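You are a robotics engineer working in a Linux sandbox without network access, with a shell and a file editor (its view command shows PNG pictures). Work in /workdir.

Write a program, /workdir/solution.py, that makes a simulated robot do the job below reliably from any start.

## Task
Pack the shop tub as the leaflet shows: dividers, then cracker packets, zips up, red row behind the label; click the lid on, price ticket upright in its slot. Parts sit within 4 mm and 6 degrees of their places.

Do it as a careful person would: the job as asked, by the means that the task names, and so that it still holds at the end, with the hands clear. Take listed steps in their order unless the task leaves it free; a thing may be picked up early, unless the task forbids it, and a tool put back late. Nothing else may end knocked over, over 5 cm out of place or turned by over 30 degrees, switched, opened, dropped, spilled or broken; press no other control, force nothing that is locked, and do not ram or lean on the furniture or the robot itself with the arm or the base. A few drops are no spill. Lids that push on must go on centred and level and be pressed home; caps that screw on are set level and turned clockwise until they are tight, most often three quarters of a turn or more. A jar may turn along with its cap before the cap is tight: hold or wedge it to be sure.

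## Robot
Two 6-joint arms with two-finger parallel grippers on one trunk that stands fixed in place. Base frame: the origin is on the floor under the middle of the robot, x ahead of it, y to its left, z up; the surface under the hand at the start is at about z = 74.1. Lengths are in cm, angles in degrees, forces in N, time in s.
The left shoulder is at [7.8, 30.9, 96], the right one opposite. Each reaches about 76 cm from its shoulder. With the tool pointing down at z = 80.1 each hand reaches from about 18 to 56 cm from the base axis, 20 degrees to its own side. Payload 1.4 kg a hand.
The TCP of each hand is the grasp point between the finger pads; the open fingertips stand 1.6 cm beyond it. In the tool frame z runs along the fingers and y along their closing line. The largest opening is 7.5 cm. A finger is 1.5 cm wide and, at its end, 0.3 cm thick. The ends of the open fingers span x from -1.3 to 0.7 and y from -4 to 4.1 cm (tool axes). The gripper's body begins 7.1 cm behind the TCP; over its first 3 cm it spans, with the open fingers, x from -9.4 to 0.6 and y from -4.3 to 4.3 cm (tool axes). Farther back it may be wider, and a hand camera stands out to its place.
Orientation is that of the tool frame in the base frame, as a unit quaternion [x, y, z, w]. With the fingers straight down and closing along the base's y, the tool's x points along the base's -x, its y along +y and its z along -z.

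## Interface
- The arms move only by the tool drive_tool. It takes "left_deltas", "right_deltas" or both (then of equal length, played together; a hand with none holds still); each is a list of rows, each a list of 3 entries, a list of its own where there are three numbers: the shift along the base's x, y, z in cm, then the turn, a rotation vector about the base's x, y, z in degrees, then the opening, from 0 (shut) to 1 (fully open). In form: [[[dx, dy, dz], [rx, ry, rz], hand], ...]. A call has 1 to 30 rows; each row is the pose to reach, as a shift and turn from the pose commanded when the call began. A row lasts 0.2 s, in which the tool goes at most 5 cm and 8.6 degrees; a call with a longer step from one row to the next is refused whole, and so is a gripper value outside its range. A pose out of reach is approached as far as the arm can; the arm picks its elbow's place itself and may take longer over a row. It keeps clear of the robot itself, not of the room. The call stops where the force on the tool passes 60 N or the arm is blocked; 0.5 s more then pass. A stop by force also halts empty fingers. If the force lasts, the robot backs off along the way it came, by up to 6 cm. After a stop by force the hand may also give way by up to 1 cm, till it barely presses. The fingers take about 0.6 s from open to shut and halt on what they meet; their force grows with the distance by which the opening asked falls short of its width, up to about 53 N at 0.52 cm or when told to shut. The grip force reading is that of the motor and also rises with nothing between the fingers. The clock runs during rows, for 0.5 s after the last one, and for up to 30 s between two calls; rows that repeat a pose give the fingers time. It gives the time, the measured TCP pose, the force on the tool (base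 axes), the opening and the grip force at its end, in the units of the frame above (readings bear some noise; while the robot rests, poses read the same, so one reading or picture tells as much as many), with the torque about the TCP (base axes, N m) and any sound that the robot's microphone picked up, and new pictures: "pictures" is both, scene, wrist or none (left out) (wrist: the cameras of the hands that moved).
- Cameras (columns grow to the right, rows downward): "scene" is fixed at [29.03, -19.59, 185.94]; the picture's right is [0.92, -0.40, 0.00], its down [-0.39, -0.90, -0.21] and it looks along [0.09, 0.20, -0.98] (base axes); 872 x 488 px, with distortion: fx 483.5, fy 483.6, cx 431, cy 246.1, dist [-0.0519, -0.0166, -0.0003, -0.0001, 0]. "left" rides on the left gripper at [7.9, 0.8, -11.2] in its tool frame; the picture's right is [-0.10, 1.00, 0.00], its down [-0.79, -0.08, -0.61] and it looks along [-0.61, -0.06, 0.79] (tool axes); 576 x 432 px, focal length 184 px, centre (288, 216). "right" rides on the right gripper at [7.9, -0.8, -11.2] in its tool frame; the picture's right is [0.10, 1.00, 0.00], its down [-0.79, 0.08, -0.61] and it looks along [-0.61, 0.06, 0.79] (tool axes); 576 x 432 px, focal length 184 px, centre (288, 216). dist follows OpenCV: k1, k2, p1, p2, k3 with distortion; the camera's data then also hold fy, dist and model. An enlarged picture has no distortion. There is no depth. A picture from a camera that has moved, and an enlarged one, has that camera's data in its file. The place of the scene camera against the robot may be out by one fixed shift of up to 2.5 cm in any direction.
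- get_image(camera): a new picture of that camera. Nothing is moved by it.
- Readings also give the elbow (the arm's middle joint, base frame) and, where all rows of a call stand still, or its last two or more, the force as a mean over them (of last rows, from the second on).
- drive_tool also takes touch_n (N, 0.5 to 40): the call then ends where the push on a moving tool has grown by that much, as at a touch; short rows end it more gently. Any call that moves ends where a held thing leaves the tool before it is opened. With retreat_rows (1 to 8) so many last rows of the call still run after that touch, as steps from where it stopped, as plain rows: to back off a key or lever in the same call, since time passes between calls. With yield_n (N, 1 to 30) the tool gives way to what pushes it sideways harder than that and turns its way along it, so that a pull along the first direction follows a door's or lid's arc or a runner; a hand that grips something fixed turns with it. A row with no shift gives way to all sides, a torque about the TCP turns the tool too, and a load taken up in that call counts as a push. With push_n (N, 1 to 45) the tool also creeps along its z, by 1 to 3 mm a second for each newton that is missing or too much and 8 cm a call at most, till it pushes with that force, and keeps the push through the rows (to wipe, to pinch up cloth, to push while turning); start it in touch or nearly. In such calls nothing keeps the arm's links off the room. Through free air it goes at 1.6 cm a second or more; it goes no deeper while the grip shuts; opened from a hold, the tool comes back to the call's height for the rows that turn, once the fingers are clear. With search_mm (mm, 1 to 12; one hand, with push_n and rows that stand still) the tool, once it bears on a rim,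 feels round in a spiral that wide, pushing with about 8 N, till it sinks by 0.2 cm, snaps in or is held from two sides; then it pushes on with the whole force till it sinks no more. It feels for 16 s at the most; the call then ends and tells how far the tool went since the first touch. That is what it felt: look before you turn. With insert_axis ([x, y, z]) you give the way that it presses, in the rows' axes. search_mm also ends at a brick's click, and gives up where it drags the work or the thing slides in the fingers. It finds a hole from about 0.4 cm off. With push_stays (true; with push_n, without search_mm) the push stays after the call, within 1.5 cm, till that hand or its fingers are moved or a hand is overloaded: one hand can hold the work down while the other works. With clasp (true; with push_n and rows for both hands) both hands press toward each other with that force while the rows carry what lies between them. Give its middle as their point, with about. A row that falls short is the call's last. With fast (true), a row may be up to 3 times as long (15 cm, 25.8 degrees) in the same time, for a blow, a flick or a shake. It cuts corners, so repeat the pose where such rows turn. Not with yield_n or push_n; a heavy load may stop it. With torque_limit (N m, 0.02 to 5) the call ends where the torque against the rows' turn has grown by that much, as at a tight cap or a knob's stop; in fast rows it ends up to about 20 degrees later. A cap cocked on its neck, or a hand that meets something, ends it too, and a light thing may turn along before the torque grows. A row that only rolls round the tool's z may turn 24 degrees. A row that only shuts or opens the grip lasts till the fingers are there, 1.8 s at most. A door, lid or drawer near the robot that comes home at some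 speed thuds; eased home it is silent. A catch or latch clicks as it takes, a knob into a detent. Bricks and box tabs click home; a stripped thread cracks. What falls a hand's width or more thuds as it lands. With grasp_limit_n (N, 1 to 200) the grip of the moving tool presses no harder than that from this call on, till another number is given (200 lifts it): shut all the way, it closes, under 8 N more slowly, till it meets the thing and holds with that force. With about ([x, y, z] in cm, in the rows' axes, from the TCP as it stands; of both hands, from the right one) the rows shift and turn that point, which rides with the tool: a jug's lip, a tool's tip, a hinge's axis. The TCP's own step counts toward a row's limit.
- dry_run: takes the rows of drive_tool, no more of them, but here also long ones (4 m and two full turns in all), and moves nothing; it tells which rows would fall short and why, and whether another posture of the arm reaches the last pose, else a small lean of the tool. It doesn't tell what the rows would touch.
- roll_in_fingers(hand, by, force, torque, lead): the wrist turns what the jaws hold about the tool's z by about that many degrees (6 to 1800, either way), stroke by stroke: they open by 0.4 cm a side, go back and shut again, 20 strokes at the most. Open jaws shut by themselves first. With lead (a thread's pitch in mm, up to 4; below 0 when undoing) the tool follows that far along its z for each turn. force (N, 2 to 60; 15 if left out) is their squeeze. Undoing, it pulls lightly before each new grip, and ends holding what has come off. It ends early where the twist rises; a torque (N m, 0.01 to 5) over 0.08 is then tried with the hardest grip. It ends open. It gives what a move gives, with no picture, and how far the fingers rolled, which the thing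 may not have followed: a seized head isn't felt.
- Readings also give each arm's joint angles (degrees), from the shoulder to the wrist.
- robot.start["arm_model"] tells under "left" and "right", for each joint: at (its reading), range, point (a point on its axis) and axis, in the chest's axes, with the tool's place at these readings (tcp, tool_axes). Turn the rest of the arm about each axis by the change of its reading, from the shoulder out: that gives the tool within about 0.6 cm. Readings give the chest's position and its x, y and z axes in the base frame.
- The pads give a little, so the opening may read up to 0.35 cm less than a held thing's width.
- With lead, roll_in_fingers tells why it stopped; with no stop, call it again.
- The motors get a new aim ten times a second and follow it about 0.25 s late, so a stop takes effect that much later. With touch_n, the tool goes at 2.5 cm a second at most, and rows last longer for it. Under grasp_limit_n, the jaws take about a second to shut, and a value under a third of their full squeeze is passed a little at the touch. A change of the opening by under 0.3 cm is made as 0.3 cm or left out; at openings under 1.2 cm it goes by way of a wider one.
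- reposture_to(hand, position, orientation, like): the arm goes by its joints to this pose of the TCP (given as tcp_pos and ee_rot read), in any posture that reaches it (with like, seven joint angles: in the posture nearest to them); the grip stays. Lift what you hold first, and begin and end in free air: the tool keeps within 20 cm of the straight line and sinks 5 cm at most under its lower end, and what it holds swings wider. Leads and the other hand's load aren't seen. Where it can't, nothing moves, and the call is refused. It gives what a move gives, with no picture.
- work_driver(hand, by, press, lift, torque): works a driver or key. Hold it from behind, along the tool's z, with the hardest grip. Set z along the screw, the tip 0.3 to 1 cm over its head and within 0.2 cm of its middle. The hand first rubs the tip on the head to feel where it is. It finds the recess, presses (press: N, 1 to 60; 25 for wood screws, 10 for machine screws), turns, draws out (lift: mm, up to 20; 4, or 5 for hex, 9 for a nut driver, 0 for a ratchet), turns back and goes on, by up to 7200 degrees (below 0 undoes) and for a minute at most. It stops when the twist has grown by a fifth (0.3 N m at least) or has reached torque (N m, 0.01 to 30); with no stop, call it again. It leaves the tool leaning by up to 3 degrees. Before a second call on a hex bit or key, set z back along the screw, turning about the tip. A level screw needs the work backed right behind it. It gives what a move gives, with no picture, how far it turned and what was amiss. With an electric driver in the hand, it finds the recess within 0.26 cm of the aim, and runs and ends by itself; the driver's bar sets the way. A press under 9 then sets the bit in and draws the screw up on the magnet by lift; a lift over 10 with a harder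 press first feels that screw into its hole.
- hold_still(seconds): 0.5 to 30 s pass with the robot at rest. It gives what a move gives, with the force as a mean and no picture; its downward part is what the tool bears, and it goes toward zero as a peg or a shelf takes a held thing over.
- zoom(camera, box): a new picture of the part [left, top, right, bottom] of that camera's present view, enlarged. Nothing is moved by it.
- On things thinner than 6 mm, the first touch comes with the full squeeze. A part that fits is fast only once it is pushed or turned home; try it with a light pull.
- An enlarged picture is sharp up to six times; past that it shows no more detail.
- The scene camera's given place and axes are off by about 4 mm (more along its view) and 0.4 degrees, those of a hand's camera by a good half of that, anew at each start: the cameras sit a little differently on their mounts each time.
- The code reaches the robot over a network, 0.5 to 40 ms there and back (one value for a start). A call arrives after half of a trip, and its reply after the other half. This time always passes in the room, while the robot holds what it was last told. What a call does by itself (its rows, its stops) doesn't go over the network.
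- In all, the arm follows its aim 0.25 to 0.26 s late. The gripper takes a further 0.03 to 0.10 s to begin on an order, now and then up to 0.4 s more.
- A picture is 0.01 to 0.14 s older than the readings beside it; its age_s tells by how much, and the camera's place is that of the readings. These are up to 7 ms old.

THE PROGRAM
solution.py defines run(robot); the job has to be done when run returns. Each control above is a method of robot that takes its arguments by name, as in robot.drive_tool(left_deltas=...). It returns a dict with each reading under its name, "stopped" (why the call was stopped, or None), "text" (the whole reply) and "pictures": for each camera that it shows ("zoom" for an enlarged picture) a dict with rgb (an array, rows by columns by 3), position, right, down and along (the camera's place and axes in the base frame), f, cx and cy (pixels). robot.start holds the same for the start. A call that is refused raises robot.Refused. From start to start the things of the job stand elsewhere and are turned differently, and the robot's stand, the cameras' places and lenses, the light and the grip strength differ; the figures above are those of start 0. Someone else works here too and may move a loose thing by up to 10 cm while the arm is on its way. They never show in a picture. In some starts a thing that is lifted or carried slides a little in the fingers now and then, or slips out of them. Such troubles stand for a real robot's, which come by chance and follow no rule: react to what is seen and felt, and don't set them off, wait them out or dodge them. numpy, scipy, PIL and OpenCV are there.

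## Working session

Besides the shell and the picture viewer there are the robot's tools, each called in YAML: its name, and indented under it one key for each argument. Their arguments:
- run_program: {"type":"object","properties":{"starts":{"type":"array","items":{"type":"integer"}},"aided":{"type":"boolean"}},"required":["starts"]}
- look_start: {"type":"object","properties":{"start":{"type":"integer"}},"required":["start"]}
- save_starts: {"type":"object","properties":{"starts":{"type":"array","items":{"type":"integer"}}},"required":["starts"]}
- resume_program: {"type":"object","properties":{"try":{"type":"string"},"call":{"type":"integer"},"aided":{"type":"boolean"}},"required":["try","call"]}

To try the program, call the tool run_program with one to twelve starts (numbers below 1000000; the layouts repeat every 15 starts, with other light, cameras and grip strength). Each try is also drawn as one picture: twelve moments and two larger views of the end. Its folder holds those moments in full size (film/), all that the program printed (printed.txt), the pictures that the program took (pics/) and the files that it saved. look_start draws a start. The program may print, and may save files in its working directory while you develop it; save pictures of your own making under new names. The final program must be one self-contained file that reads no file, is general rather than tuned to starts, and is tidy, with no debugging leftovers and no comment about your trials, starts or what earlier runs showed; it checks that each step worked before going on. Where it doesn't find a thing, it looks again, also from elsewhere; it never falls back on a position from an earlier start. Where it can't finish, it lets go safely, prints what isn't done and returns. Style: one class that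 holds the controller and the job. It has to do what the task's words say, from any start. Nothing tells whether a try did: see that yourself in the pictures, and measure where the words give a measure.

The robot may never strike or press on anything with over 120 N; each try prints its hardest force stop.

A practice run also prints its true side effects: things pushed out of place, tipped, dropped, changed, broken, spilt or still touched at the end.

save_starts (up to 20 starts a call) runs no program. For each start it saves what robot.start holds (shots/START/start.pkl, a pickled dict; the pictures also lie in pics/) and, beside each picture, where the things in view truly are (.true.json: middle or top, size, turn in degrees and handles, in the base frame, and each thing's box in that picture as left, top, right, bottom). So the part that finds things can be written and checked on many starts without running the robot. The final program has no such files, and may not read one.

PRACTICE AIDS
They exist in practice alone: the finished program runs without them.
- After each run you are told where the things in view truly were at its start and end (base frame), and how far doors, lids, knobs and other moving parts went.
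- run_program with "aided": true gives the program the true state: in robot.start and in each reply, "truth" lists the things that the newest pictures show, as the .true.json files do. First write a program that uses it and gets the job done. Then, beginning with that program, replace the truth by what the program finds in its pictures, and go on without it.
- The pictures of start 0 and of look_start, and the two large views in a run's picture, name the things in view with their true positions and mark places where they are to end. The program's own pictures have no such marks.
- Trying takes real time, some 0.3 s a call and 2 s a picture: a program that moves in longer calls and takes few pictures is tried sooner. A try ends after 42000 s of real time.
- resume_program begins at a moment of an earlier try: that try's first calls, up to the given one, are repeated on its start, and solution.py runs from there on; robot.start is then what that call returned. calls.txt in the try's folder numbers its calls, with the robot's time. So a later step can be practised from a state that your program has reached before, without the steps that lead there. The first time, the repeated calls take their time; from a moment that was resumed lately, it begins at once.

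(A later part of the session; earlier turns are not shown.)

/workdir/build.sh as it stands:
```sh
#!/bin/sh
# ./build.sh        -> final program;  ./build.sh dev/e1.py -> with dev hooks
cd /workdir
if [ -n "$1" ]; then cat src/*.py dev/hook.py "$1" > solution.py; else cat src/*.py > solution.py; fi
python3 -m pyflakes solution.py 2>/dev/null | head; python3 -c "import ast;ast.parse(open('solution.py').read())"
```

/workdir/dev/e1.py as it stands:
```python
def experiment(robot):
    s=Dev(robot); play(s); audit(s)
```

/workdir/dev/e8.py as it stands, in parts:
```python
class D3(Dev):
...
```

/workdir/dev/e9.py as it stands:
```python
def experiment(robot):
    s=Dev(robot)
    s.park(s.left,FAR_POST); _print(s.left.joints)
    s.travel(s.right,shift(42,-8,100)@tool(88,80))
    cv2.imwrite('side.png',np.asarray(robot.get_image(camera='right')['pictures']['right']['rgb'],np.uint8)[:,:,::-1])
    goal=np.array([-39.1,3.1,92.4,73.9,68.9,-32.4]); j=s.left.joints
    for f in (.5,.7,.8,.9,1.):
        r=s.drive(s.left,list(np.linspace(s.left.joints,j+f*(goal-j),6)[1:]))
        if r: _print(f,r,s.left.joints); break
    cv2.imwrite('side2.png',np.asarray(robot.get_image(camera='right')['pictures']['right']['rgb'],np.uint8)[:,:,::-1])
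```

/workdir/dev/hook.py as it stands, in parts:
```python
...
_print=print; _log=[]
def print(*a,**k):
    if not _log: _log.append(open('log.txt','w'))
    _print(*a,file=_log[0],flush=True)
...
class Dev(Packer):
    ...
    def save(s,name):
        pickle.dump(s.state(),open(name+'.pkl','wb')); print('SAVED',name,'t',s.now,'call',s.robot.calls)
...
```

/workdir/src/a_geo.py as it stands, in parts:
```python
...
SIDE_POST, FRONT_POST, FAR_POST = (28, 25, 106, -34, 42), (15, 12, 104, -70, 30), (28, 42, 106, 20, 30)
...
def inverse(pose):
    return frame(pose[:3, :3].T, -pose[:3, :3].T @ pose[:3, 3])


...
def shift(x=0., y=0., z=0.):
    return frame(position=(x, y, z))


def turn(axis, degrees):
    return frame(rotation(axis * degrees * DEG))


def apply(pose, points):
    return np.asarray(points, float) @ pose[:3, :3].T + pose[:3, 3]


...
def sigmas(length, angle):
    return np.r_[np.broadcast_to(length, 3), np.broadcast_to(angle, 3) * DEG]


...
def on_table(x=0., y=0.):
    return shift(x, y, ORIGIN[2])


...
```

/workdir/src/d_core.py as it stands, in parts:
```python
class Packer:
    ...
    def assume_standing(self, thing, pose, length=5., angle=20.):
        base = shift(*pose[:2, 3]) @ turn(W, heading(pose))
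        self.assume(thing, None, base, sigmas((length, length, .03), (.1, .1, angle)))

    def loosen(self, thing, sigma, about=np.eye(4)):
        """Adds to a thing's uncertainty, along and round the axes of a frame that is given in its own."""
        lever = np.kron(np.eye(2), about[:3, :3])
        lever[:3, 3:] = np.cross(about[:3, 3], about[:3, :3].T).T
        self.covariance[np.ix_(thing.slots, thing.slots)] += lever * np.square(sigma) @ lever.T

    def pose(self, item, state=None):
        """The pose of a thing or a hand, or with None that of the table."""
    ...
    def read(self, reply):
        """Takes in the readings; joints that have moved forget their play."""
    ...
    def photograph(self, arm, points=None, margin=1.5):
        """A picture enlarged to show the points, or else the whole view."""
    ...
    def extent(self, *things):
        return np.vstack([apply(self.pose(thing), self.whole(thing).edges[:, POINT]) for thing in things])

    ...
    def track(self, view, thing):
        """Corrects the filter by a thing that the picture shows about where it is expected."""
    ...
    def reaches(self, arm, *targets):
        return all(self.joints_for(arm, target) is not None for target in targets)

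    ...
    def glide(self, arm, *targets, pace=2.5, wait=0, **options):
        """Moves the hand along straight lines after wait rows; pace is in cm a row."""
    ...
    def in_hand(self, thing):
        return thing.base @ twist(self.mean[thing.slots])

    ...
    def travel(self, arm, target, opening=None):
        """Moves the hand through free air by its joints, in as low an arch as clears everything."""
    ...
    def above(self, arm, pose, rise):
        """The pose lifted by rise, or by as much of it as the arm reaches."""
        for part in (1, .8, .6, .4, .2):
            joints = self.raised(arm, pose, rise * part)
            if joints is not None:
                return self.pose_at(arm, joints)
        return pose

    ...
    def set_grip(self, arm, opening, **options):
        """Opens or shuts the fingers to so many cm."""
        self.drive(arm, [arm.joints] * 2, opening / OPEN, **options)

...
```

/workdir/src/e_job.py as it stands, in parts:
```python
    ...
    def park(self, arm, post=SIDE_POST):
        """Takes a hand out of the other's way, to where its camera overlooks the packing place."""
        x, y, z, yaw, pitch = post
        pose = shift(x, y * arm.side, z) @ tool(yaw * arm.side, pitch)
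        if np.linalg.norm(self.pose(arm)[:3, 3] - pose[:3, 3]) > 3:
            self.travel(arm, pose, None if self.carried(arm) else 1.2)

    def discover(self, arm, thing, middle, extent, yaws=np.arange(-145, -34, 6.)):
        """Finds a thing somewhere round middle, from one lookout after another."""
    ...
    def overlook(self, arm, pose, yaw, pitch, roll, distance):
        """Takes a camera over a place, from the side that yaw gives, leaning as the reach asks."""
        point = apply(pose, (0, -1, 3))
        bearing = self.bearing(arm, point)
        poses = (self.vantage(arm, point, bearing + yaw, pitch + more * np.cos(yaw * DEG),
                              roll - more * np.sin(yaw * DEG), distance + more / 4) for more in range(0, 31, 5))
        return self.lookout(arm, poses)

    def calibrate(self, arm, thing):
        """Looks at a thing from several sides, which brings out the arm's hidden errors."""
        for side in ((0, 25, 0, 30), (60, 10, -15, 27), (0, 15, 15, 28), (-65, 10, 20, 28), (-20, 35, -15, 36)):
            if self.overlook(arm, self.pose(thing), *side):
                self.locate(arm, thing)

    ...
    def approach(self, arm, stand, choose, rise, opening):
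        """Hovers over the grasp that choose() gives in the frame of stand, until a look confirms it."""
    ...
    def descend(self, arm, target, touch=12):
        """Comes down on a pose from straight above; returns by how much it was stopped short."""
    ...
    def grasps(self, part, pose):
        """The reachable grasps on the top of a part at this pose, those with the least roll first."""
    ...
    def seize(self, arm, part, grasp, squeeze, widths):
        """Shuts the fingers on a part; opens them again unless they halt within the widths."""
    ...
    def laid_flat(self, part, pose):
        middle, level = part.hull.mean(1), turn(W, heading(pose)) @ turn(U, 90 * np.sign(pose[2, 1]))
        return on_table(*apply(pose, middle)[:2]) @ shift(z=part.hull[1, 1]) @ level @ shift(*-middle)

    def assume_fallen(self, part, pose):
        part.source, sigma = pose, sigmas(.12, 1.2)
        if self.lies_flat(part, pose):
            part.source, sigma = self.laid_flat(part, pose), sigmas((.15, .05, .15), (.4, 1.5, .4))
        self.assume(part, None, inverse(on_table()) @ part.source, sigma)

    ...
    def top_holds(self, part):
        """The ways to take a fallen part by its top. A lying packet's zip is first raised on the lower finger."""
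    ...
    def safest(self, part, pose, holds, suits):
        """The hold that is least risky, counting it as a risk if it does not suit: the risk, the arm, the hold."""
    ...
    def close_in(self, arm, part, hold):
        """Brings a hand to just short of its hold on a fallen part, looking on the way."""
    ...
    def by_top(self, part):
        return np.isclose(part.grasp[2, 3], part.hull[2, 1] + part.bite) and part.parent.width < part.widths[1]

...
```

```bash
cd /workdir; rm -rf runs/15[0-7]_*/pics runs/15[0-7]_*/v[0-9]* runs/15[0-7]_*/o[0-9]* runs/15[0-7]_*/hunt[0-9]* runs/158_*/pics; du -sh .; grep -n "PACKET = " -A 2 src/b_shapes.py; grep -n "def packet_model" -A 22 src/b_shapes.py; cat dev/ed.py; nproc; python3 - <<'E'
import re,os
for s in (215,217,218,219,222,225):
    d='/workdir/runs/158_start%d/'%s
    import time
    print(s,time.ctime(os.path.getmtime(d+'v001.pkl')),time.ctime(os.path.getmtime(d+'log.txt')),open(d+'printed.txt').read().split('\n')[-2])
E
```

```text
6.3G	.
17:PACKET = Record(width=2.7, half=1.01, height=8.48,
18-                skin=[(2.76, .03, 8.38), (2.63, .03, -.16), (2.08, .41, -.05), (0, .48, -.04), (2.17, .72, 1.15),
19-                      (2.06, .84, 4.49), (0, .96, 1.37), (0, 1., 5.12), (1.63, .99, 3.4)])
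124:def packet_model():
125-    """A pillow: wherever its skin turns away from the eye, it shows greyer than what lies behind."""
126-    width, half, height = PACKET.width, PACKET.half, PACKET.height
127-    edges = []
128-    for face, corners in enumerate(SKIN.simplices):
129-        for k, other in enumerate(SKIN.neighbors[face]):
130-            normals, (start, end) = SKIN.equations[[face, other], :3], SKIN.points[np.delete(corners, k)]
131-            over_hollow = abs(start[1] - end[1]) > .1 and max(start[2], end[2]) > 7
132-            if face < other and normals[0] @ normals[1] < .999 and not over_hollow:
133-                edges.append(edge(start, end, normals[0], 'grey', normals[1], rough=.09, step=.35))
134-    edges += [edge((u, 0, 7.2), (u, 0, 8.3), np.sign(u) * U, 'grey', np.sign(v) * V, rough=.09, step=.3)
135-              for u, v, _ in SKIN.points[:4]]
136-    return model(edges, [(-2.2, 2.2, -half, half, 0, 6.4), (-width, width, -.4, .4, 0, height)], True)
137-
138-
139-def tub_model():
140-    length, width, edges, walls = 9.33, 5.845, [], []
141-    for side in (-1, 1):
142-        for w, weight in ((9.546, 1.), (.15, .5)):
143-            edges.append(edge((-9, side * width, w), (9, side * width, w), V, 'pale', bar=.2, weight=weight))
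144-            edges.append(edge((side * length, -5.5, w), (side * length, 5.5, w), U, 'pale', bar=.2, weight=weight))
145-        edges.append(edge((side * 4.18, -6, 1.2), (side * 4.18, -6, 3.5), side * U, 'red', step=.3))
146-        edges.append(edge((-3.9, -6, 2.35 + side * 1.45), (3.9, -6, 2.35 + side * 1.45), side * W, 'red'))
def sub(p,old,new,count=1):
    s=open(p).read(); assert old in s,(p,old); open(p,'w').write(s.replace(old,new,count))
def between(p,a,b,new):
    s=open(p).read(); i=s.index(a); j=s.index(b,i); open(p,'w').write(s[:i]+new+s[j:])
A,B,C,D,E=('/workdir/src/%s.py'%n for n in ('a_geo','b_shapes','c_vision','d_core','e_job'))
2
215 Wed Jan  6 08:13:16 2027 Wed Jan  6 08:55:25 2027 real 2537 s
217 Wed Jan  6 08:13:22 2027 Wed Jan  6 08:59:12 2027 real 2759 s
218 Wed Jan  6 08:12:50 2027 Wed Jan  6 09:09:29 2027 real 3407 s
219 Wed Jan  6 08:12:49 2027 Wed Jan  6 09:06:35 2027 real 3233 s
222 Wed Jan  6 08:12:45 2027 Wed Jan  6 08:55:19 2027 real 2561 s
225 Wed Jan  6 08:12:47 2027 Wed Jan  6 08:50:03 2027 real 2244 s
```

```bash
cd /workdir; grep -E "^(#|SLIP|SETB|SAVED [hs][ul]|DROP|EMU)" runs/158_start215/log.txt | grep -v "made out" | cut -c1-190 | tail -n 45; echo; L=$(grep -n "SETBACK step 15" runs/158_start219/log.txt | head -1 | cut -d: -f1); sed -n "$((L-32)),$((L))p" runs/158_start219/log.txt | cut -c1-200; sed -n 185,212p src/d_core.py
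```

```text
#TEXT hardest press of base, trunk or arm so far: 46 N | stops so far: 1
#TEXT hardest press of base, trunk or arm so far: 46 N | stops so far: 1
SAVED hunted558 t 1301.8 call 558
# truth err [ 0.1 -3.   0. ] yaw -162.0 tilt 90 [(36.6, -35.7, 80.0, -162.0, 90), (40.5, -38.9, 79.4, -72.0, 0), (47.8, -29.2, 79.4, -72.0, 0)]
# safest risk 43.5 ('right', 'cost 2.50 op 2.8', array([-2.4,  0. ,  4.2]), 'z', array([ 0.32, -0.64, -0.7 ])) 2s
#TEXT hardest press of base, trunk or arm so far: 46 N | stops so far: 1
#TEXT hardest press of base, trunk or arm so far: 46 N | stops so far: 1
#TEXT hardest press of base, trunk or arm so far: 46 N | stops so far: 1
#TEXT hardest press of base, trunk or arm so far: 46 N | stops so far: 1
#TEXT hardest press of base, trunk or arm so far: 46 N | stops so far: 1
#TEXT hardest press of base, trunk or arm so far: 46 N | stops so far: 1
#TEXT hardest press of base, trunk or arm so far: 46 N | stops so far: 1
#TEXT hardest press of base, trunk or arm so far: 46 N | stops so far: 1
#TEXT hardest press of base, trunk or arm so far: 46 N | stops so far: 1
#TEXT hardest press of base, trunk or arm so far: 46 N | stops so far: 1
#TEXT hardest press of base, trunk or arm so far: 46 N | stops so far: 1
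#TEXT hardest press of base, trunk or arm so far: 46 N | stops so far: 1
#TEXT hardest press of base, trunk or arm so far: 46 N | stops so far: 1
#TEXT hardest press of base, trunk or arm so far: 46 N | stops so far: 1
#TEXT hardest press of base, trunk or arm so far: 46 N | stops so far: 1
#TEXT hardest press of base, trunk or arm so far: 46 N | stops so far: 1
#TEXT hardest press of base, trunk or arm so far: 46 N | stops so far: 1
#TEXT hardest press of base, trunk or arm so far: 46 N | stops so far: 1
#TEXT hardest press of base, trunk or arm so far: 46 N | stops so far: 1
#TEXT hardest press of base, trunk or arm so far: 46 N | stops so far: 1
#TEXT hardest press of base, trunk or arm so far: 46 N | stops so far: 1
#TEXT hardest press of base, trunk or arm so far: 46 N | stops so far: 1
#TEXT hardest press of base, trunk or arm so far: 46 N | stops so far: 1
#TEXT hardest press of base, trunk or arm so far: 46 N | stops so far: 1
#TEXT hardest press of base, trunk or arm so far: 46 N | stops so far: 1
#TEXT hardest press of base, trunk or arm so far: 46 N | stops so far: 1
#TEXT hardest press of base, trunk or arm so far: 46 N | stops so far: 1
SAVED hunted611 t 1431.8 call 611
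# truth err [ 0.4 -2.8  0.1] yaw -162.0 tilt 90 [(36.6, -35.7, 80.0, -162.0, 90), (40.5, -38.9, 79.4, -72.0, 0), (47.8, -29.2, 79.4, -72.0, 0)]
# safest risk 7.3 ('right', 'cost 2.87 op 1.0', array([0. , 0. , 9.5]), 'z', array([ 0.08, -0.85, -0.52])) 2s
#TEXT hardest press of base, trunk or arm so far: 46 N | stops so far: 1
#TEXT hardest press of base, trunk or arm so far: 46 N | stops so far: 1
#TEXT hardest press of base, trunk or arm so far: 46 N | stops so far: 1
#TEXT hardest press of base, trunk or arm so far: 46 N | stops so far: 1
#TEXT hardest press of base, trunk or arm so far: 46 N | stops so far: 1
#TEXT hardest press of base, trunk or arm so far: 46 N | stops so far: 1
#TEXT hardest press of base, trunk or arm so far: 46 N | stops so far: 1
#TEXT hardest press of base, trunk or arm so far: 46 N | stops so far: 1
SETBACK step 7 Setback('the red packet has fallen and could not be picked up')
SETBACK step 7 TimeoutError()

t1097.5 r [ 53.97 -42.19  94.94] err [ 0.01 -0.05 -0.18 -0.06  0.34 -0.21] w 0.06 g 53.2 F [ 1.6  0.6 -0.9]   
t1103.0 r [ 27.9  -25.05 105.99] err [-0.11 -0.06 -0.01  0.04 -0.07 -0.01] w 0.06 g 53.1 F [-0.6 -0.1 -0.6]   
t1109.5 l [ 14.98  11.97 104.  ] err [-0.02 -0.04 -0.    0.22 -0.16 -0.02] w 1.2 g 0.2 F [ 0.8 -1.   0.1]   
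t1115.0 r [38.53  4.87 94.48] err [ 0.09 -0.02 -0.01  0.44 -0.04 -0.16] w 0.06 g 53.5 F [-2.2 -1.6 -1.2]   
  v223 l track tub ok sc 0.95 n 171 sur 0.2 d [-0.11  0.06 -0.    0.02  0.04  0.13] f 603
  v223 l track green packet ok sc 0.88 n 55 sur 1.0 d [ 0.28  0.08  0.05  0.33 -2.89  0.13] f 603
t1117.2 r [38.43  5.09 93.97] err [-0.04  0.02  0.03 -0.2   0.14 -0.11] w 0.06 g 53.7 F [-1.2 -1.2 -0.9] {'touch_n': 8}  
  v224 l track tub ok sc 0.95 n 172 sur 0.0 d [-0.   -0.    0.   -0.   -0.01 -0.  ] f 632
  v224 l track green packet ok sc 0.86 n 53 sur 0.1 d [-0.03 -0.02  0.01 -0.07 -0.03  0.06] f 632
  v225 r track tub ok sc 0.95 n 80 sur 3.4 d [-0.16 -0.28  0.15 -0.19  0.18  0.01] f 332
  v225 r JOLT green packet ok sc 0.53 n 25 sur 0.3 d [ 0.22 -0.1   0.02 -0.52 -1.16  0.08] f 332
   miss [ 0.09 -0.23 -0.09 -0.13 -1.17 -0.04] own [ 0.54  0.03  0.09  0.23 -4.45  0.22]
Traceback (most recent call last):
  File "solution.py", line 2181, in logged
    try: return step()
                ~~~~^^
  File "solution.py", line 1990, in set_packet
    self.insert(packet, place, stages, sigmas((.4, .4, .4), (5, 5, 6)))
    ~~~~~~~~~~~^^^^^^^^^^^^^^^^^^^^^^^^^^^^^^^^^^^^^^^^^^^^^^^^^^^^^^^^
  File "solution.py", line 1588, in insert
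    if self.lower(part, goal @ shift(*aside), stages, slack) and fasten(part.parent):
       ~~~~~~~~~~^^^^^^^^^^^^^^^^^^^^^^^^^^^^^^^^^^^^^^^^^^^
  File "solution.py", line 1559, in lower
    self.bring(part, goal, touch_n=8)
    ~~~~~~~~~~^^^^^^^^^^^^^^^^^^^^^^^
  File "solution.py", line 1533, in bring
    return self.glide(part.parent, self.pose(self.tub) @ goal @ inverse(self.in_hand(part)), **options)
           ~~~~~~~~~~^^^^^^^^^^^^^^^^^^^^^^^^^^^^^^^^^^^^^^^^^^^^^^^^^^^^^^^^^^^^^^^^^^^^^^^^^^^^^^^^^^
  File "solution.py", line 977, in glide
    raise Setback('a place is out of the %s arm\'s reach' % arm.name)
<run_path>.Setback: a place is out of the right arm's reach

SETBACK step 15 Setback("a place is out of the right arm's reach")
        elif thing.parent is None and not thing.fallen:
            self.loosen(thing, sigmas((.4, .4, 0), (0, 0, 2.5)))
        elif self.lies_flat(thing, self.pose(thing)):
            self.loosen(thing, sigmas((.3, .05, .3), (.3, 3, .3)))
        else:
            self.loosen(thing, sigmas(.3, 3))

    def track(self, view, thing):
        """Corrects the filter by a thing that the picture shows about where it is expected."""
        found = self.measure(view, thing)
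        before = self.covariance.copy()
        if found.score < .95:
            self.jolt(thing)
            expected, slope = self.seen_from(view.arm, thing)
            draws = np.random.default_rng(0).multivariate_normal(ZERO.repeat(2), slope @ self.covariance @ slope.T, 8)
            starts = [None] + [expected @ twist(1.2 * draw) for draw in draws]
            starts += [expected @ shift(u) for u in (-1.4, 1.4) if thing.hull[0, 1] > 4]
            if thing.repeats and found.score < .8:
                pose = self.pose(thing)
                starts += self.guesses(view, thing, pose[:2, 3], (8, 8), heading(pose) + np.arange(-9, 10, 3))[0][:5]
            elif self.is_arm(thing.parent):
                pivot, most = thing.grasp, 99 if thing.fallen else 27
                starts += [expected @ pivot @ turn(V, angle) @ inverse(pivot) for angle in range(-most, most + 1, 6)]
            moved = self.measure(view, thing, starts)
            if moved.agreed > 1.12 * found.agreed + 2 and moved.score > found.score or found.surprise > 50:
                found = moved
            else:
                self.covariance = before.copy()
```

```bash
cd /workdir; grep -nE "^(#|SLIP|SETB|SAVED [hs][ul]|DROP|EMU)" runs/158_start215/log.txt | awk '!/hardest press/ || !s[substr($0,index($0,"#"))]++' | cut -c1-200 | head -n 60; L=$(grep -n "hardest press" runs/158_start215/log.txt | head -1 | cut -d: -f1); sed -n "$((L-14)),$((L+14))p" runs/158_start215/log.txt | cut -c1-200
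```

```text
257:# drop (1, 0.22)
265:SLIP at step 7 red packet t 344.8 [ 39.36 -36.01  86.68 -30.68]
280:SAVED slip190 t 344.8 call 190
318:# made out red packet v 90 [ 35.8 -35.1  79.7] yaw -178 tilt 94 M 0.96 flip 0.96 next 0.00 54s
355:# made out red packet v 98 [ 35.9 -35.   79.6] yaw 23 tilt 90 M 1.08 flip 1.08 next 0.00 68s
357:SAVED hunted235 t 481.7 call 235
358:# truth err [-0.2  0.3  0.2] yaw -162.0 tilt 90 
361:# safest risk 9.2 ('right', 'cost 1.47 op 1.0', array([0. , 0. , 9.5]), 'z', array([ 0.15, -0.85, -0.5 ])) 1s
362:# make_room False
368:#TEXT the right wrist leant on something, up to 16 N
374:#TEXT the right wrist leant on something, up to 39 N | hardest press of base, trunk or arm so far: 43 N
377:#TEXT the right wrist leant on something, up to 44 N | hardest press of base, trunk or arm so far: 46 N | stops so far: 1
379:#TEXT the right wrist leant on something, up to 18 N | hardest press of base, trunk or arm so far: 46 N | stops so far: 1
381:#TEXT hardest press of base, trunk or arm so far: 46 N | stops so far: 1
432:# made out red packet v 109 [ 35.8 -35.   79.5] yaw 16 tilt 90 M 1.16 flip 1.16 next 0.00 51s
483:# made out red packet v 117 [ 35.7 -35.1  79.4] yaw 19 tilt 90 M 1.12 flip 1.12 next 0.00 52s
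486:SAVED hunted295 t 631.8 call 295
487:# truth err [ 0.3 -2.7  0. ] yaw -162.0 tilt 90 [(36.6, -35.7, 80.0, -162.0, 90), (40.5, -38.9, 79.4, -72.0, 0), (47.8, -29.2, 79.4, -72.0, 0)]
490:# safest risk 34.7 ('right', 'cost 2.33 op 2.8', array([-2.4,  0. ,  4.2]), 'z', array([ 0.2 , -0.46, -0.87])) 2s
491:# make_room False
540:# made out red packet v 125 [ 35.9 -35.1  79.4] yaw 7 tilt 91 M 1.12 flip 1.12 next 0.00 49s
591:# made out red packet v 133 [ 36.1 -35.   79.5] yaw 11 tilt 92 M 0.97 flip 0.97 next 0.00 38s
594:SAVED hunted345 t 761.9 call 345
595:# truth err [ 0.3 -2.9  0. ] yaw -162.0 tilt 90 [(36.6, -35.7, 80.0, -162.0, 90), (40.5, -38.9, 79.4, -72.0, 0), (47.8, -29.2, 79.4, -72.0, 0)]
598:# safest risk 72.7 ('right', 'cost 2.33 op 2.8', array([-2.4,  0. ,  4.2]), 'z', array([ 0.42, -0.42, -0.8 ])) 3s
599:# make_room False
648:# made out red packet v 141 [ 35.9 -35.1  79.4] yaw 6 tilt 91 M 1.08 flip 1.08 next 0.00 49s
699:# made out red packet v 149 [ 35.6 -35.2  79.5] yaw -94 tilt 91 M 1.05 flip 1.05 next 0.00 47s
702:SAVED hunted397 t 892.7 call 397
703:# truth err [-0.2 -3.1  0. ] yaw -162.0 tilt 90 [(36.6, -35.7, 80.0, -162.0, 90), (40.5, -38.9, 79.4, -72.0, 0), (47.8, -29.2, 79.4, -72.0, 0)]
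706:# safest risk 30.3 ('right', 'cost 2.33 op 2.8', array([-2.4,  0. ,  4.2]), 'z', array([ 0.15, -0.49, -0.86])) 2s
707:# make_room False
756:# made out red packet v 157 [ 36.  -35.1  79.4] yaw 15 tilt 90 M 1.11 flip 1.11 next 0.00 77s
807:# made out red packet v 165 [ 35.7 -35.2  79.5] yaw 4 tilt 91 M 1.14 flip 1.14 next 0.00 71s
810:SAVED hunted448 t 1022.5 call 448
811:# truth err [-0.2 -3.1  0. ] yaw -162.0 tilt 90 [(36.6, -35.7, 80.0, -162.0, 90), (40.5, -38.9, 79.4, -72.0, 0), (47.8, -29.2, 79.4, -72.0, 0)]
814:# safest risk 34.5 ('right', 'cost 2.33 op 2.8', array([-2.4,  0. ,  4.2]), 'z', array([ 0.2 , -0.47, -0.86])) 2s
815:# make_room False
864:# made out red packet v 173 [ 35.9 -35.1  79.4] yaw 11 tilt 91 M 1.11 flip 1.11 next 0.00 45s
915:# made out red packet v 181 [ 36.  -35.   79.6] yaw 22 tilt 90 M 0.96 flip 0.96 next 0.00 34s
918:SAVED hunted498 t 1150.9 call 498
919:# truth err [ 0.1 -2.9  0.2] yaw -162.0 tilt 90 [(36.6, -35.7, 80.0, -162.0, 90), (40.5, -38.9, 79.4, -72.0, 0), (47.8, -29.2, 79.4, -72.0, 0)]
922:# safest risk 7.3 ('right', 'cost 2.17 op 1.0', array([0. , 0. , 9.5]), 'z', array([ 0.14, -0.85, -0.5 ])) 3s
994:# made out red packet v 192 [ 36.  -35.1  79.3] yaw 1 tilt 92 M 1.08 flip 1.08 next 0.00 37s
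1045:# made out red packet v 200 [ 35.9 -35.1  79.5] yaw 17 tilt 90 M 1.16 flip 1.16 next 0.00 37s
1048:SAVED hunted558 t 1301.8 call 558
1049:# truth err [ 0.1 -3.   0. ] yaw -162.0 tilt 90 [(36.6, -35.7, 80.0, -162.0, 90), (40.5, -38.9, 79.4, -72.0, 0), (47.8, -29.2, 79.4, -72.0, 0)]
1052:# safest risk 43.5 ('right', 'cost 2.50 op 2.8', array([-2.4,  0. ,  4.2]), 'z', array([ 0.32, -0.64, -0.7 ])) 2s
1101:# made out red packet v 208 [ 35.9 -35.   79.4] yaw 15 tilt 90 M 1.15 flip 1.15 next 0.00 67s
1152:# made out red packet v 216 [ 36.2 -34.9  79.5] yaw 23 tilt 88 M 0.97 flip 0.97 next 0.00 37s
1155:SAVED hunted611 t 1431.8 call 611
1156:# truth err [ 0.4 -2.8  0.1] yaw -162.0 tilt 90 [(36.6, -35.7, 80.0, -162.0, 90), (40.5, -38.9, 79.4, -72.0, 0), (47.8, -29.2, 79.4, -72.0, 0)]
1159:# safest risk 7.3 ('right', 'cost 2.87 op 1.0', array([0. , 0. , 9.5]), 'z', array([ 0.08, -0.85, -0.52])) 2s
1197:SETBACK step 7 Setback('the red packet has fallen and could not be picked up')
1216:SETBACK step 7 TimeoutError()
   miss [-31.84  -4.47   5.23 -29.59  84.61   2.71] own [0. 0. 0. 0. 0. 0.]
# safest risk 9.2 ('right', 'cost 1.47 op 1.0', array([0. , 0. , 9.5]), 'z', array([ 0.15, -0.85, -0.5 ])) 1s
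# make_room False
t488.4 r [ 33.36 -26.68  88.71] err [ 0.01  0.03  0.05  0.23 -0.01 -0.  ] w 1.02 g 0.1 F [ 0.2 -1.   0.2]   
  v099 r track tray ok sc 0.96 n 231 sur 4.7 d [-0.2  -0.14 -0.06 -0.52  0.    0.27] f 530
  v099 r track rack FAIL sc 0.00 n 0 sur 0.0 d [0. 0. 0. 0. 0. 0.] f 530
  v099 r track tub FAIL sc 0.00 n 0 sur 0.0 d [0. 0. 0. 0. 0. 0.] f 530
  v099 r JOLT red packet ok sc 0.52 n 21 sur 0.1 d [-0.04 -0.04 -0.08  0.64 -0.03 -0.12] f 530
#TEXT the right wrist leant on something, up to 16 N
t492.5 r [ 33.55 -26.76  82.66] err [ 0.05 -0.06  0.9  -0.66  0.2   0.3 ] w 1.02 g 0.1 F [-1.1 -0.3  3.4] {'touch_n': 10}  
  v100 r track tray ok sc 0.94 n 202 sur 3.3 d [ 0.05 -0.23 -0.18 -0.43  0.12 -0.19] f 414
  v100 r track rack FAIL sc 0.00 n 0 sur 0.0 d [0. 0. 0. 0. 0. 0.] f 414
  v100 r track tub FAIL sc 0.00 n 0 sur 0.0 d [0. 0. 0. 0. 0. 0.] f 414
  v100 r track red packet ok sc 0.56 n 36 sur 0.1 d [ 0.01  0.01 -0.01  0.43 -0.63  0.34] f 414
#TEXT the right wrist leant on something, up to 39 N | hardest press of base, trunk or arm so far: 43 N
t495.6 r [ 33.73 -28.06  82.12] err [-0.15  0.35  1.3  -1.67  2.33  0.65] w 1.02 g 0.0 F [-0.7  1.3  7.6] {'touch_n': 10}  
  v101 r track red packet FAIL sc 0.08 n 5 sur 0.0 d [-0.   -0.01 -0.   -0.03  0.11 -0.03] f 603
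#TEXT the right wrist leant on something, up to 44 N | hardest press of base, trunk or arm so far: 46 N | stops so far: 1
t497.0 r [ 33.74 -28.29  82.87] err [-0.49  1.86  3.1  -2.12  3.39  0.7 ] w 1.02 g 0.0 F [ 0.5 -0.2  1.6] {'touch_n': 8} stopped in row 3 (right hand): the arm was blocked (forearm on something ou 
#TEXT the right wrist leant on something, up to 18 N | hardest press of base, trunk or arm so far: 46 N | stops so far: 1
t499.2 r [ 33.72 -28.31  93.8 ] err [ 0.01 -0.02 -0.02 -0.07  0.06  0.25] w 1.02 g 0.1 F [ 0.4  0.5 -0.5]   
#TEXT hardest press of base, trunk or arm so far: 46 N | stops so far: 1
#TEXT hardest press of base, trunk or arm so far: 46 N | stops so far: 1
t504.3 r [ 28.05 -24.99 105.93] err [ 0.05  0.   -0.08  0.17  0.26 -0.21] w 1.02 g 0.0 F [-0.1  0.2  0.8]   
#TEXT hardest press of base, trunk or arm so far: 46 N | stops so far: 1
t506.5 r [ 27.95 -31.83  97.72] err [-0.03  0.06  0.03  0.54  0.06 -0.15] w 7.49 g 0.1 F [-0.7 -0.8  0.5]   
#TEXT hardest press of base, trunk or arm so far: 46 N | stops so far: 1
t507.2 r [ 27.95 -31.83  97.72] err [-0.  0.  0. -0.  0. -0.] w 7.49 g 0.0 F [-0.6  0.   0.5]   
  v102 r track tray ok sc 0.88 n 256 sur 0.1 d [ 0.06  0.    0.01 -0.01 -0.06 -0.02] f 349
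```

```bash
cd /workdir; sed -n '1,/^def drops/p' dev/e8.py | sed '$d' > dev/e9.py; cat >> dev/e9.py <<'E'
def snap(s,arm,name):
    r=s.robot.zoom(camera=arm.name,box=[288-48,216-60,288+48,216+12]); cv2.imwrite(name+'.jpg',np.asarray(r['pictures']['zoom']['rgb'])[:,:,::-1]); return r
def experiment(robot):
    s=D3(robot); s.step=0; arm=s.right
    for a in s.arms: s.park(a)
    s.discover(arm,s.tray,(50,-27),(14,22)); s.calibrate(arm,s.tray)
    s.park(s.left,FAR_POST); s.discover(arm,s.tub,(55,0),(12,20))
    part=min(s.packets,key=lambda p:s.pose(p)[0,3]); s.save('s00')
    def choose():
        for _,g,h in s.grasps(part,s.pose(part)):
            if h[0,0]*(s.pose(part)[0,0]+.001)>-9: part.grasp=h; return inverse(s.pose(s.tray))@s.pose(part)@g
    g=s.approach(arm,s.tray,choose,5.,part.opening); s.descend(arm,s.pose(s.tray)@g); s.seize(arm,part,part.grasp,12,part.widths); s.lift(arm,3,7)
    out=[]
    for k,(lift,close) in enumerate([(0,0),(.35,.35),(.55,0),(.55,.3),(0,0),(.35,.35),(.55,0),(.55,.3)]):
        if part.parent is arm:
            s.track(s.photograph(arm,s.extent(part),4.),part)
            opts=[]
            for side,yaw in ((90,0),(-90,180)):
                P=s.laid_flat(part,on_table(31,-17)@turn(W,yaw+8)@turn(U,side))
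                hinge=shift(0,-np.sign(side)*1.,.7); H=shift(z=.25)@P@hinge@turn(U,-np.sign(side)*38)@inverse(hinge)@inverse(s.in_hand(part))
                if s.reaches(arm,H,H@shift(z=-4)): opts.append((H[0,0],P,H))
            _,P,H=min(opts,key=lambda o:o[0])
            s.travel(arm,s.above(arm,H,6)); s.glide(arm,H,touch_n=6); s.set_grip(arm,1.2); s.glide(arm,H@shift(z=-3.5),pace=.6); s.lift(arm,2,8)
            part.fallen=True
        s.assume_standing(part,shift(-100,0)); mid=apply(P,part.hull.mean(1)); s.overlook(arm,shift(mid[0],mid[1]+1,72),20,-5,0,27)
        s.assume_fallen(part,P); s.loosen(part,sigmas((.8,.02,.8),(.1,8,.1)))
        for _ in range(2): s.track(s.photograph(arm,s.extent(part),4.),part)
        s.assume_fallen(part,s.pose(part))
        holds=[h for h in s.top_holds(part) if h.prise]
        risk,a,hold=s.safest(part,s.pose(part),holds,lambda a,h:a is arm)
        s.close_in(arm,part,hold); s.track(s.photograph(arm,s.extent(part)),part); P=s.pose(part); D=shift(z=lift)
        s.glide(arm,P@hold.grasp@shift(z=-1.2),P@hold.grasp,touch_n=8,pace=.4); snap(s,arm,'k%d_0'%k)
        steps=[P@st@D for st in hold.prise]
        s.glide(arm,steps[0],pace=.4); snap(s,arm,'k%d_1'%k)
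        s.glide(arm,*steps[1:],*([steps[-1]@shift(z=close-lift)] if close!=lift else []),pace=.4); snap(s,arm,'k%d_2'%k)
        s.seize(arm,part,hold.held,hold.squeeze,hold.widths); w=arm.width
        if s.by_top(part): s.set_grip(arm,0,grasp_limit_n=12)
        snap(s,arm,'k%d_3'%k); s.lift(arm,10,11)
        T=[t for t in s.robot.get_image(camera='right').get('truth') or [] if 'packet' in t['name'] and t['centre'][0]<38 and t['centre'][2]>81]
        out.append('%s/%s:%s w%.2f'%(lift,close,'ok' if T else 'MISS',w)); print('#RES',out[-1])
        if not T: s.assume_fallen(part,P)
    _print(*out,sep=' | ')
E
./build.sh dev/e9.py
```

```text
(no output)
```

run_program:
  starts: [218,222,189,192]
  aided: true

```text
start 218: the program ran to its end; ended at 303 s after 217 calls; force stops 0; side effects: none; picture: runs/159_start218/film.png
truly, at the start (base frame, cm): shop tub middle [53.6, -8.3, 78.6], turned -115.0 degrees; red cracker packet middle [47.3, -33.0, 78.6], turned -92.0 degrees; red cracker packet middle [57.4, -26.5, 78.6], turned -92.0 degrees; red cracker packet middle [42.2, -39.7, 78.6], turned -92.0 degrees; orange cracker packet middle [42.8, -25.9, 78.6], turned -92.0 degrees; orange cracker packet middle [56.8, -40.3, 78.6], turned -92.0 degrees; orange cracker packet middle [52.2, -33.2, 78.6], turned -92.0 degrees; green cracker packet middle [52.5, -26.3, 78.6], turned -92.0 degrees; green cracker packet middle [42.5, -32.8, 78.6], turned -92.0 degrees; green cracker packet middle [51.9, -40.1, 78.6], turned -92.0 degrees; white cracker packet middle [57.1, -33.4, 78.6], turned -92.0 degrees; white cracker packet middle [47.6, -26.1, 78.6], turned -92.0 degrees; white cracker packet middle [47.0, -39.9, 78.6], turned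 -92.0 degrees; short divider middle [55.2, 31.1, 77.0], turned -123.0 degrees; short divider middle [57.3, 29.7, 77.0], turned -123.0 degrees; long divider middle [59.4, 28.3, 77.0], turned -123.0 degrees
truly, at the end (base frame, cm): shop tub middle [53.6, -8.3, 78.6], turned -115.0 degrees; red cracker packet middle [47.3, -33.0, 78.6], turned -92.0 degrees; red cracker packet middle [57.4, -26.5, 78.6], turned -92.0 degrees; red cracker packet middle [31.6, -16.0, 74.7], turned -169.0 degrees; orange cracker packet middle [42.8, -25.9, 78.6], turned -92.0 degrees; orange cracker packet middle [56.8, -40.3, 78.6], turned -92.0 degrees; orange cracker packet middle [52.2, -33.2, 78.6], turned -92.0 degrees; green cracker packet middle [52.5, -26.3, 78.6], turned -92.0 degrees; green cracker packet middle [42.5, -32.8, 78.6], turned -92.0 degrees; green cracker packet middle [51.9, -40.1, 78.6], turned -92.0 degrees; white cracker packet middle [57.1, -33.4, 78.6], turned -92.0 degrees; white cracker packet middle [47.6, -26.1, 78.6], turned -92.0 degrees; white cracker packet middle [47.0, -39.9, 78.6], turned -92.0 degrees; short divider middle [55.2, 31.1, 77.0], turned -123.0 degrees; short divider middle [57.3, 29.7, 77.0], turned -123.0 degrees; long divider middle [59.4, 28.3, 77.0], turned -123.0 degrees
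0/0:MISS w0.00 | 0.35/0.35:MISS w0.00 | 0.55/0:MISS w0.00 | 0.55/0.3:MISS w0.00 | 0/0:MISS w0.00 | 0.35/0.35:ok w0.04 | 0.55/0:MISS w0.00 | 0.55/0.3:MISS w0.00
real 384 s

start 222: the program ran to its end; ended at 287 s after 200 calls; force stops 0; side effects: none; picture: runs/159_start222/film.png
truly, at the start (base frame, cm): shop tub middle [52.6, 11.1, 79.6], turned -80.0 degrees; red cracker packet middle [53.4, -13.5, 79.6], turned -93.0 degrees; red cracker packet middle [63.2, -7.2, 79.6], turned -93.0 degrees; red cracker packet middle [48.3, -20.1, 79.6], turned -93.0 degrees; orange cracker packet middle [48.9, -6.6, 79.6], turned -93.0 degrees; orange cracker packet middle [62.6, -20.7, 79.6], turned -93.0 degrees; orange cracker packet middle [58.1, -13.7, 79.6], turned -93.0 degrees; green cracker packet middle [58.4, -7.0, 79.6], turned -93.0 degrees; green cracker packet middle [48.6, -13.3, 79.6], turned -93.0 degrees; green cracker packet middle [57.8, -20.5, 79.6], turned -93.0 degrees; white cracker packet middle [62.9, -14.0, 79.6], turned -93.0 degrees; white cracker packet middle [53.7, -6.8, 79.6], turned -93.0 degrees; white cracker packet middle [53.1, -20.3, 79.6], turned -93.0 degrees; short divider middle [38.2, 49.0, 78.1], turned -87.0 degrees; short divider middle [40.7, 49.1, 78.1], turned -87.0 degrees; long divider middle [43.1, 49.2, 78.1], turned -87.0 degrees
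truly, at the end (base frame, cm): shop tub middle [52.6, 11.1, 79.6], turned -80.0 degrees; red cracker packet middle [53.4, -13.5, 79.6], turned -93.0 degrees; red cracker packet middle [63.2, -7.2, 79.6], turned -93.0 degrees; red cracker packet middle [28.8, -5.6, 75.9], turned -172.0 degrees; orange cracker packet middle [48.9, -6.6, 79.6], turned -93.0 degrees; orange cracker packet middle [62.6, -20.7, 79.6], turned -93.0 degrees; orange cracker packet middle [58.1, -13.7, 79.6], turned -93.0 degrees; green cracker packet middle [58.4, -7.0, 79.6], turned -93.0 degrees; green cracker packet middle [48.6, -13.3, 79.6], turned -93.0 degrees; green cracker packet middle [57.8, -20.5, 79.6], turned -93.0 degrees; white cracker packet middle [62.9, -14.0, 79.6], turned -93.0 degrees; white cracker packet middle [53.7, -6.8, 79.6], turned -93.0 degrees; white cracker packet middle [53.1, -20.3, 79.6], turned -93.0 degrees; short divider middle [38.2, 49.0, 78.1], turned -87.0 degrees; short divider middle [40.7, 49.1, 78.1], turned -87.0 degrees; long divider middle [43.1, 49.2, 78.1], turned -87.0 degrees
0/0:MISS w0.00 | 0.35/0.35:MISS w0.00 | 0.55/0:MISS w0.00 | 0.55/0.3:MISS w0.00 | 0/0:MISS w0.00 | 0.35/0.35:MISS w0.00 | 0.55/0:MISS w0.00 | 0.55/0.3:MISS w0.00
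real 359 s

start 189: the program ran to its end; ended at 335 s after 244 calls; force stops 0; side effects: shop bag orange is still touched; picture: runs/159_start189/film.png
truly, at the start (base frame, cm): shop tub middle [57.0, -10.2, 78.5], turned -76.0 degrees; red cracker packet middle [47.0, -38.2, 78.5], turned -68.0 degrees; red cracker packet middle [53.6, -28.0, 78.5], turned -68.0 degrees; red cracker packet middle [45.0, -46.7, 78.5], turned -68.0 degrees; orange cracker packet middle [39.7, -33.5, 78.5], turned -68.0 degrees; orange cracker packet middle [58.9, -41.1, 78.5], turned -68.0 degrees; orange cracker packet middle [51.6, -36.4, 78.5], turned -68.0 degrees; green cracker packet middle [49.0, -29.8, 78.5], turned -68.0 degrees; green cracker packet middle [42.4, -40.1, 78.5], turned -68.0 degrees; green cracker packet middle [54.2, -43.0, 78.5], turned -68.0 degrees; white cracker packet middle [56.2, -34.5, 78.5], turned -68.0 degrees; white cracker packet middle [44.3, -31.7, 78.5], turned -68.0 degrees; white cracker packet middle [49.6, -44.8, 78.5], turned -68.0 degrees; short divider middle [50.4, 17.6, 76.8], turned -126.0 degrees; short divider middle [52.5, 16.1, 76.8], turned -126.0 degrees; long divider middle [54.6, 14.6, 76.8], turned -126.0 degrees
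truly, at the end (base frame, cm): shop tub middle [57.0, -10.2, 78.5], turned -76.0 degrees; red cracker packet middle [47.1, -38.1, 78.5], turned -69.0 degrees; red cracker packet middle [53.8, -27.9, 78.5], turned -69.0 degrees; red cracker packet middle [45.0, -46.5, 78.5], turned -69.0 degrees; orange cracker packet middle [31.1, -19.3, 86.9], turned 8.0 degrees; orange cracker packet middle [58.9, -41.1, 78.5], turned -69.0 degrees; orange cracker packet middle [51.7, -36.3, 78.5], turned -69.0 degrees; green cracker packet middle [49.1, -29.7, 78.5], turned -69.0 degrees; green cracker packet middle [42.4, -39.9, 78.5], turned -69.0 degrees; green cracker packet middle [54.3, -42.9, 78.5], turned -69.0 degrees; white cracker packet middle [56.4, -34.5, 78.5], turned -69.0 degrees; white cracker packet middle [44.5, -31.5, 78.5], turned -69.0 degrees; white cracker packet middle [49.6, -44.7, 78.5], turned -69.0 degrees; short divider middle [50.4, 17.6, 76.8], turned -126.0 degrees; short divider middle [52.5, 16.1, 76.8], turned -126.0 degrees; long divider middle [54.6, 14.6, 76.8], turned -126.0 degrees
0/0:ok w0.03 | 0.35/0.35:ok w0.14 | 0.55/0:MISS w0.00 | 0.55/0.3:ok w0.09 | 0/0:ok w0.05 | 0.35/0.35:ok w0.07 | 0.55/0:ok w0.08 | 0.55/0.3:ok w0.07
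real 441 s

start 192: the program ran to its end; ended at 349 s after 242 calls; force stops 0; side effects: shop bag red is still touched; picture: runs/159_start192/film.png
truly, at the start (base frame, cm): shop tub middle [52.6, 11.1, 79.6], turned -80.0 degrees; red cracker packet middle [53.4, -13.6, 79.6], turned -93.0 degrees; red cracker packet middle [63.2, -7.2, 79.6], turned -93.0 degrees; red cracker packet middle [48.3, -20.1, 79.6], turned -93.0 degrees; orange cracker packet middle [48.9, -6.6, 79.6], turned -93.0 degrees; orange cracker packet middle [62.6, -20.7, 79.6], turned -93.0 degrees; orange cracker packet middle [58.1, -13.8, 79.6], turned -93.0 degrees; green cracker packet middle [58.4, -7.0, 79.6], turned -93.0 degrees; green cracker packet middle [48.6, -13.3, 79.6], turned -93.0 degrees; green cracker packet middle [57.8, -20.5, 79.6], turned -93.0 degrees; white cracker packet middle [62.9, -14.0, 79.6], turned -93.0 degrees; white cracker packet middle [53.7, -6.8, 79.6], turned -93.0 degrees; white cracker packet middle [53.1, -20.3, 79.6], turned -93.0 degrees; short divider middle [38.2, 48.9, 78.1], turned -87.0 degrees; short divider middle [40.7, 49.1, 78.1], turned -87.0 degrees; long divider middle [43.2, 49.2, 78.1], turned -87.0 degrees
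truly, at the end (base frame, cm): shop tub middle [52.6, 11.1, 79.6], turned -80.0 degrees; red cracker packet middle [53.4, -13.6, 79.6], turned -93.0 degrees; red cracker packet middle [63.2, -7.2, 79.6], turned -93.0 degrees; red cracker packet middle [31.6, -18.8, 87.8], turned -171.0 degrees; orange cracker packet middle [48.9, -6.6, 79.6], turned -93.0 degrees; orange cracker packet middle [62.6, -20.7, 79.6], turned -93.0 degrees; orange cracker packet middle [58.1, -13.8, 79.6], turned -93.0 degrees; green cracker packet middle [58.4, -7.0, 79.6], turned -93.0 degrees; green cracker packet middle [48.6, -13.3, 79.6], turned -93.0 degrees; green cracker packet middle [57.8, -20.5, 79.6], turned -93.0 degrees; white cracker packet middle [62.9, -14.0, 79.6], turned -93.0 degrees; white cracker packet middle [53.7, -6.8, 79.6], turned -93.0 degrees; white cracker packet middle [53.1, -20.3, 79.6], turned -93.0 degrees; short divider middle [38.2, 48.9, 78.1], turned -87.0 degrees; short divider middle [40.7, 49.1, 78.1], turned -87.0 degrees; long divider middle [43.2, 49.2, 78.1], turned -87.0 degrees
0/0:ok w0.04 | 0.35/0.35:ok w0.11 | 0.55/0:ok w0.04 | 0.55/0.3:ok w0.15 | 0/0:ok w0.09 | 0.35/0.35:ok w0.09 | 0.55/0:ok w0.04 | 0.55/0.3:ok w0.04
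real 455 s
```

```bash
cd /workdir; python3 - <<'E'
import cv2,numpy as np
rows=[]
for s,k in ((218,0),(218,1),(222,0),(222,2),(192,0)):
    rows.append(np.hstack([cv2.resize(cv2.imread('runs/159_start%d/k%d_%d.jpg'%(s,k,j)),(400,300)) for j in range(4)]))
cv2.imwrite('/tmp/c.png',(255*(np.vstack(rows)/255)**.75).astype(np.uint8))
E
L=$(grep -n "#RES" runs/159_start222/log.txt | head -1 | cut -d: -f1); sed -n "$((L-26)),$((L))p" runs/159_start222/log.txt | cut -c1-170
```

```text
t60.4 r [ 31.78 -23.91  80.57] err [ 0.   -0.01  0.15 -0.36  0.06 -0.04] w 0.13 g 8.3 F [ 0.2 -0.6  0.1] {'touch_n': 6}  
t61.5 r [ 31.8  -23.9   80.48] err [ 0.02  0.01 -0.09  0.01  0.15 -0.05] w 1.25 g 0.1 F [0.  0.6 1.5]   
t63.3 r [ 31.25 -26.48  82.49] err [-0.01  0.18 -0.    0.68  0.04 -0.25] w 1.25 g 0.1 F [-0.3 -0.2 -1. ]   
t65.0 r [ 31.35 -26.55  90.51] err [ 0.09 -0.08  0.02  0.1  -0.    0.01] w 1.25 g 0.2 F [-0.9  0.6 -0.7]   
t68.6 r [ 34.76 -17.86  90.11] err [ 0.02 -0.03  0.06  0.16 -0.21  0.54] w 7.49 g 0.1 F [ 0.1 -0.7 -0.4]   
  v012 r JOLT packet ok sc 0.82 n 59 sur 2.1 d [ 0.29  0.   -1.42 -0.12  0.57 -0.01] f 553
  v013 r track packet ok sc 0.82 n 59 sur 0.0 d [-0.   -0.   -0.   -0.03 -0.   -0.  ] f 577
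# safest risk 0.5 ('right', 'cost 0.90 op 2.0', array([ 0., -1.,  9.]), 'z', array([ 0.16,  0.82, -0.55])) 1s
t73.4 r [ 30.94 -28.13  85.25] err [-0.15  0.07  0.03 -0.06  0.56  0.14] w 2.11 g 0.1 F [-0.2 -0.1 -0.7]   
  v014 r JOLT tray ok sc 0.88 n 23 sur 2.3 d [ 0.09 -0.52 -0.4  -0.46 -0.19  1.11] f 530
  v014 r track rack FAIL sc 0.00 n 0 sur 0.0 d [0. 0. 0. 0. 0. 0.] f 530
  v014 r JOLT tub ok sc 0.66 n 96 sur 1.2 d [-0.4  -0.27 -0.13 -0.21 -0.07  0.44] f 530
  v014 r track packet ok sc 0.99 n 77 sur 4.9 d [-0.41 -0.12 -0.42  0.13 -1.14 -0.24] f 530
t78.2 r [ 31.32 -28.13  78.27] err [ 0.04 -0.03  0.05  0.26 -0.52 -0.06] w 2.11 g 0.1 F [0.3 0.7 0. ] {'touch_n': 10}  
  v015 r track tray FAIL sc 0.39 n 7 sur 0.2 d [ 0.01 -0.01 -0.09 -0.08 -0.04 -0.  ] f 491
  v015 r track rack FAIL sc 0.00 n 0 sur 0.0 d [0. 0. 0. 0. 0. 0.] f 491
  v015 r track tub FAIL sc 0.44 n 88 sur 0.9 d [-0.15 -0.15 -0.07  0.06 -0.07  0.13] f 491
  v015 r track packet ok sc 0.77 n 56 sur 0.3 d [ 0.06  0.04 -0.04 -0.06  0.04 -0.21] f 491
t81.1 r [ 31.67 -26.5   77.08] err [ 0.07 -0.03 -0.04 -0.42  0.37  0.1 ] w 2.11 g 0.0 F [ 0.1 -1.  -0.5] {'touch_n': 10}  
  v016 r track packet ok sc 0.70 n 51 sur 0.2 d [ 0.03  0.02 -0.03 -0.03  0.05 -0.15] f 698
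t83.4 r [ 31.86 -24.95  76.12] err [-0.02 -0.1   0.13  0.34  0.3  -0.32] w 2.08 g 0.0 F [-0.8 -3.1  4.4] {'touch_n': 8}  
t84.3 r [ 31.86 -24.31  76.49] err [-0.01  0.08 -0.18  0.11 -0.17  0.3 ] w 2.11 g 0.0 F [ 0.6  0.2 -1.3]   
t86.7 r [ 31.83 -23.66  79.07] err [ 0.05 -0.02 -0.07 -0.21 -0.28 -0.17] w 2.11 g 0.0 F [ 0.5 -0.4 -1.1]   
t88.7 r [ 31.86 -23.7   79.12] err [ 0.03 -0.04  0.05 -0.   -0.15 -0.21] w 0.0 g 10.9 F [ 0.7  0.4 -0.5] {'grasp_limit_n': 1.5}  
t89.7 r [ 31.86 -23.7   79.12] err [ 0.  0.  0. -0.  0. -0.] w 0.0 g 11.3 F [-0.4  0.7  0.2] {'grasp_limit_n': 12}  
t91.9 r [ 31.74 -23.55  90.09] err [-0.11  0.15 -0.03  0.    0.1   0.06] w 0.0 g 10.5 F [ 0.4  0.2 -0.9]   
#RES 0/0:MISS w0.00
```

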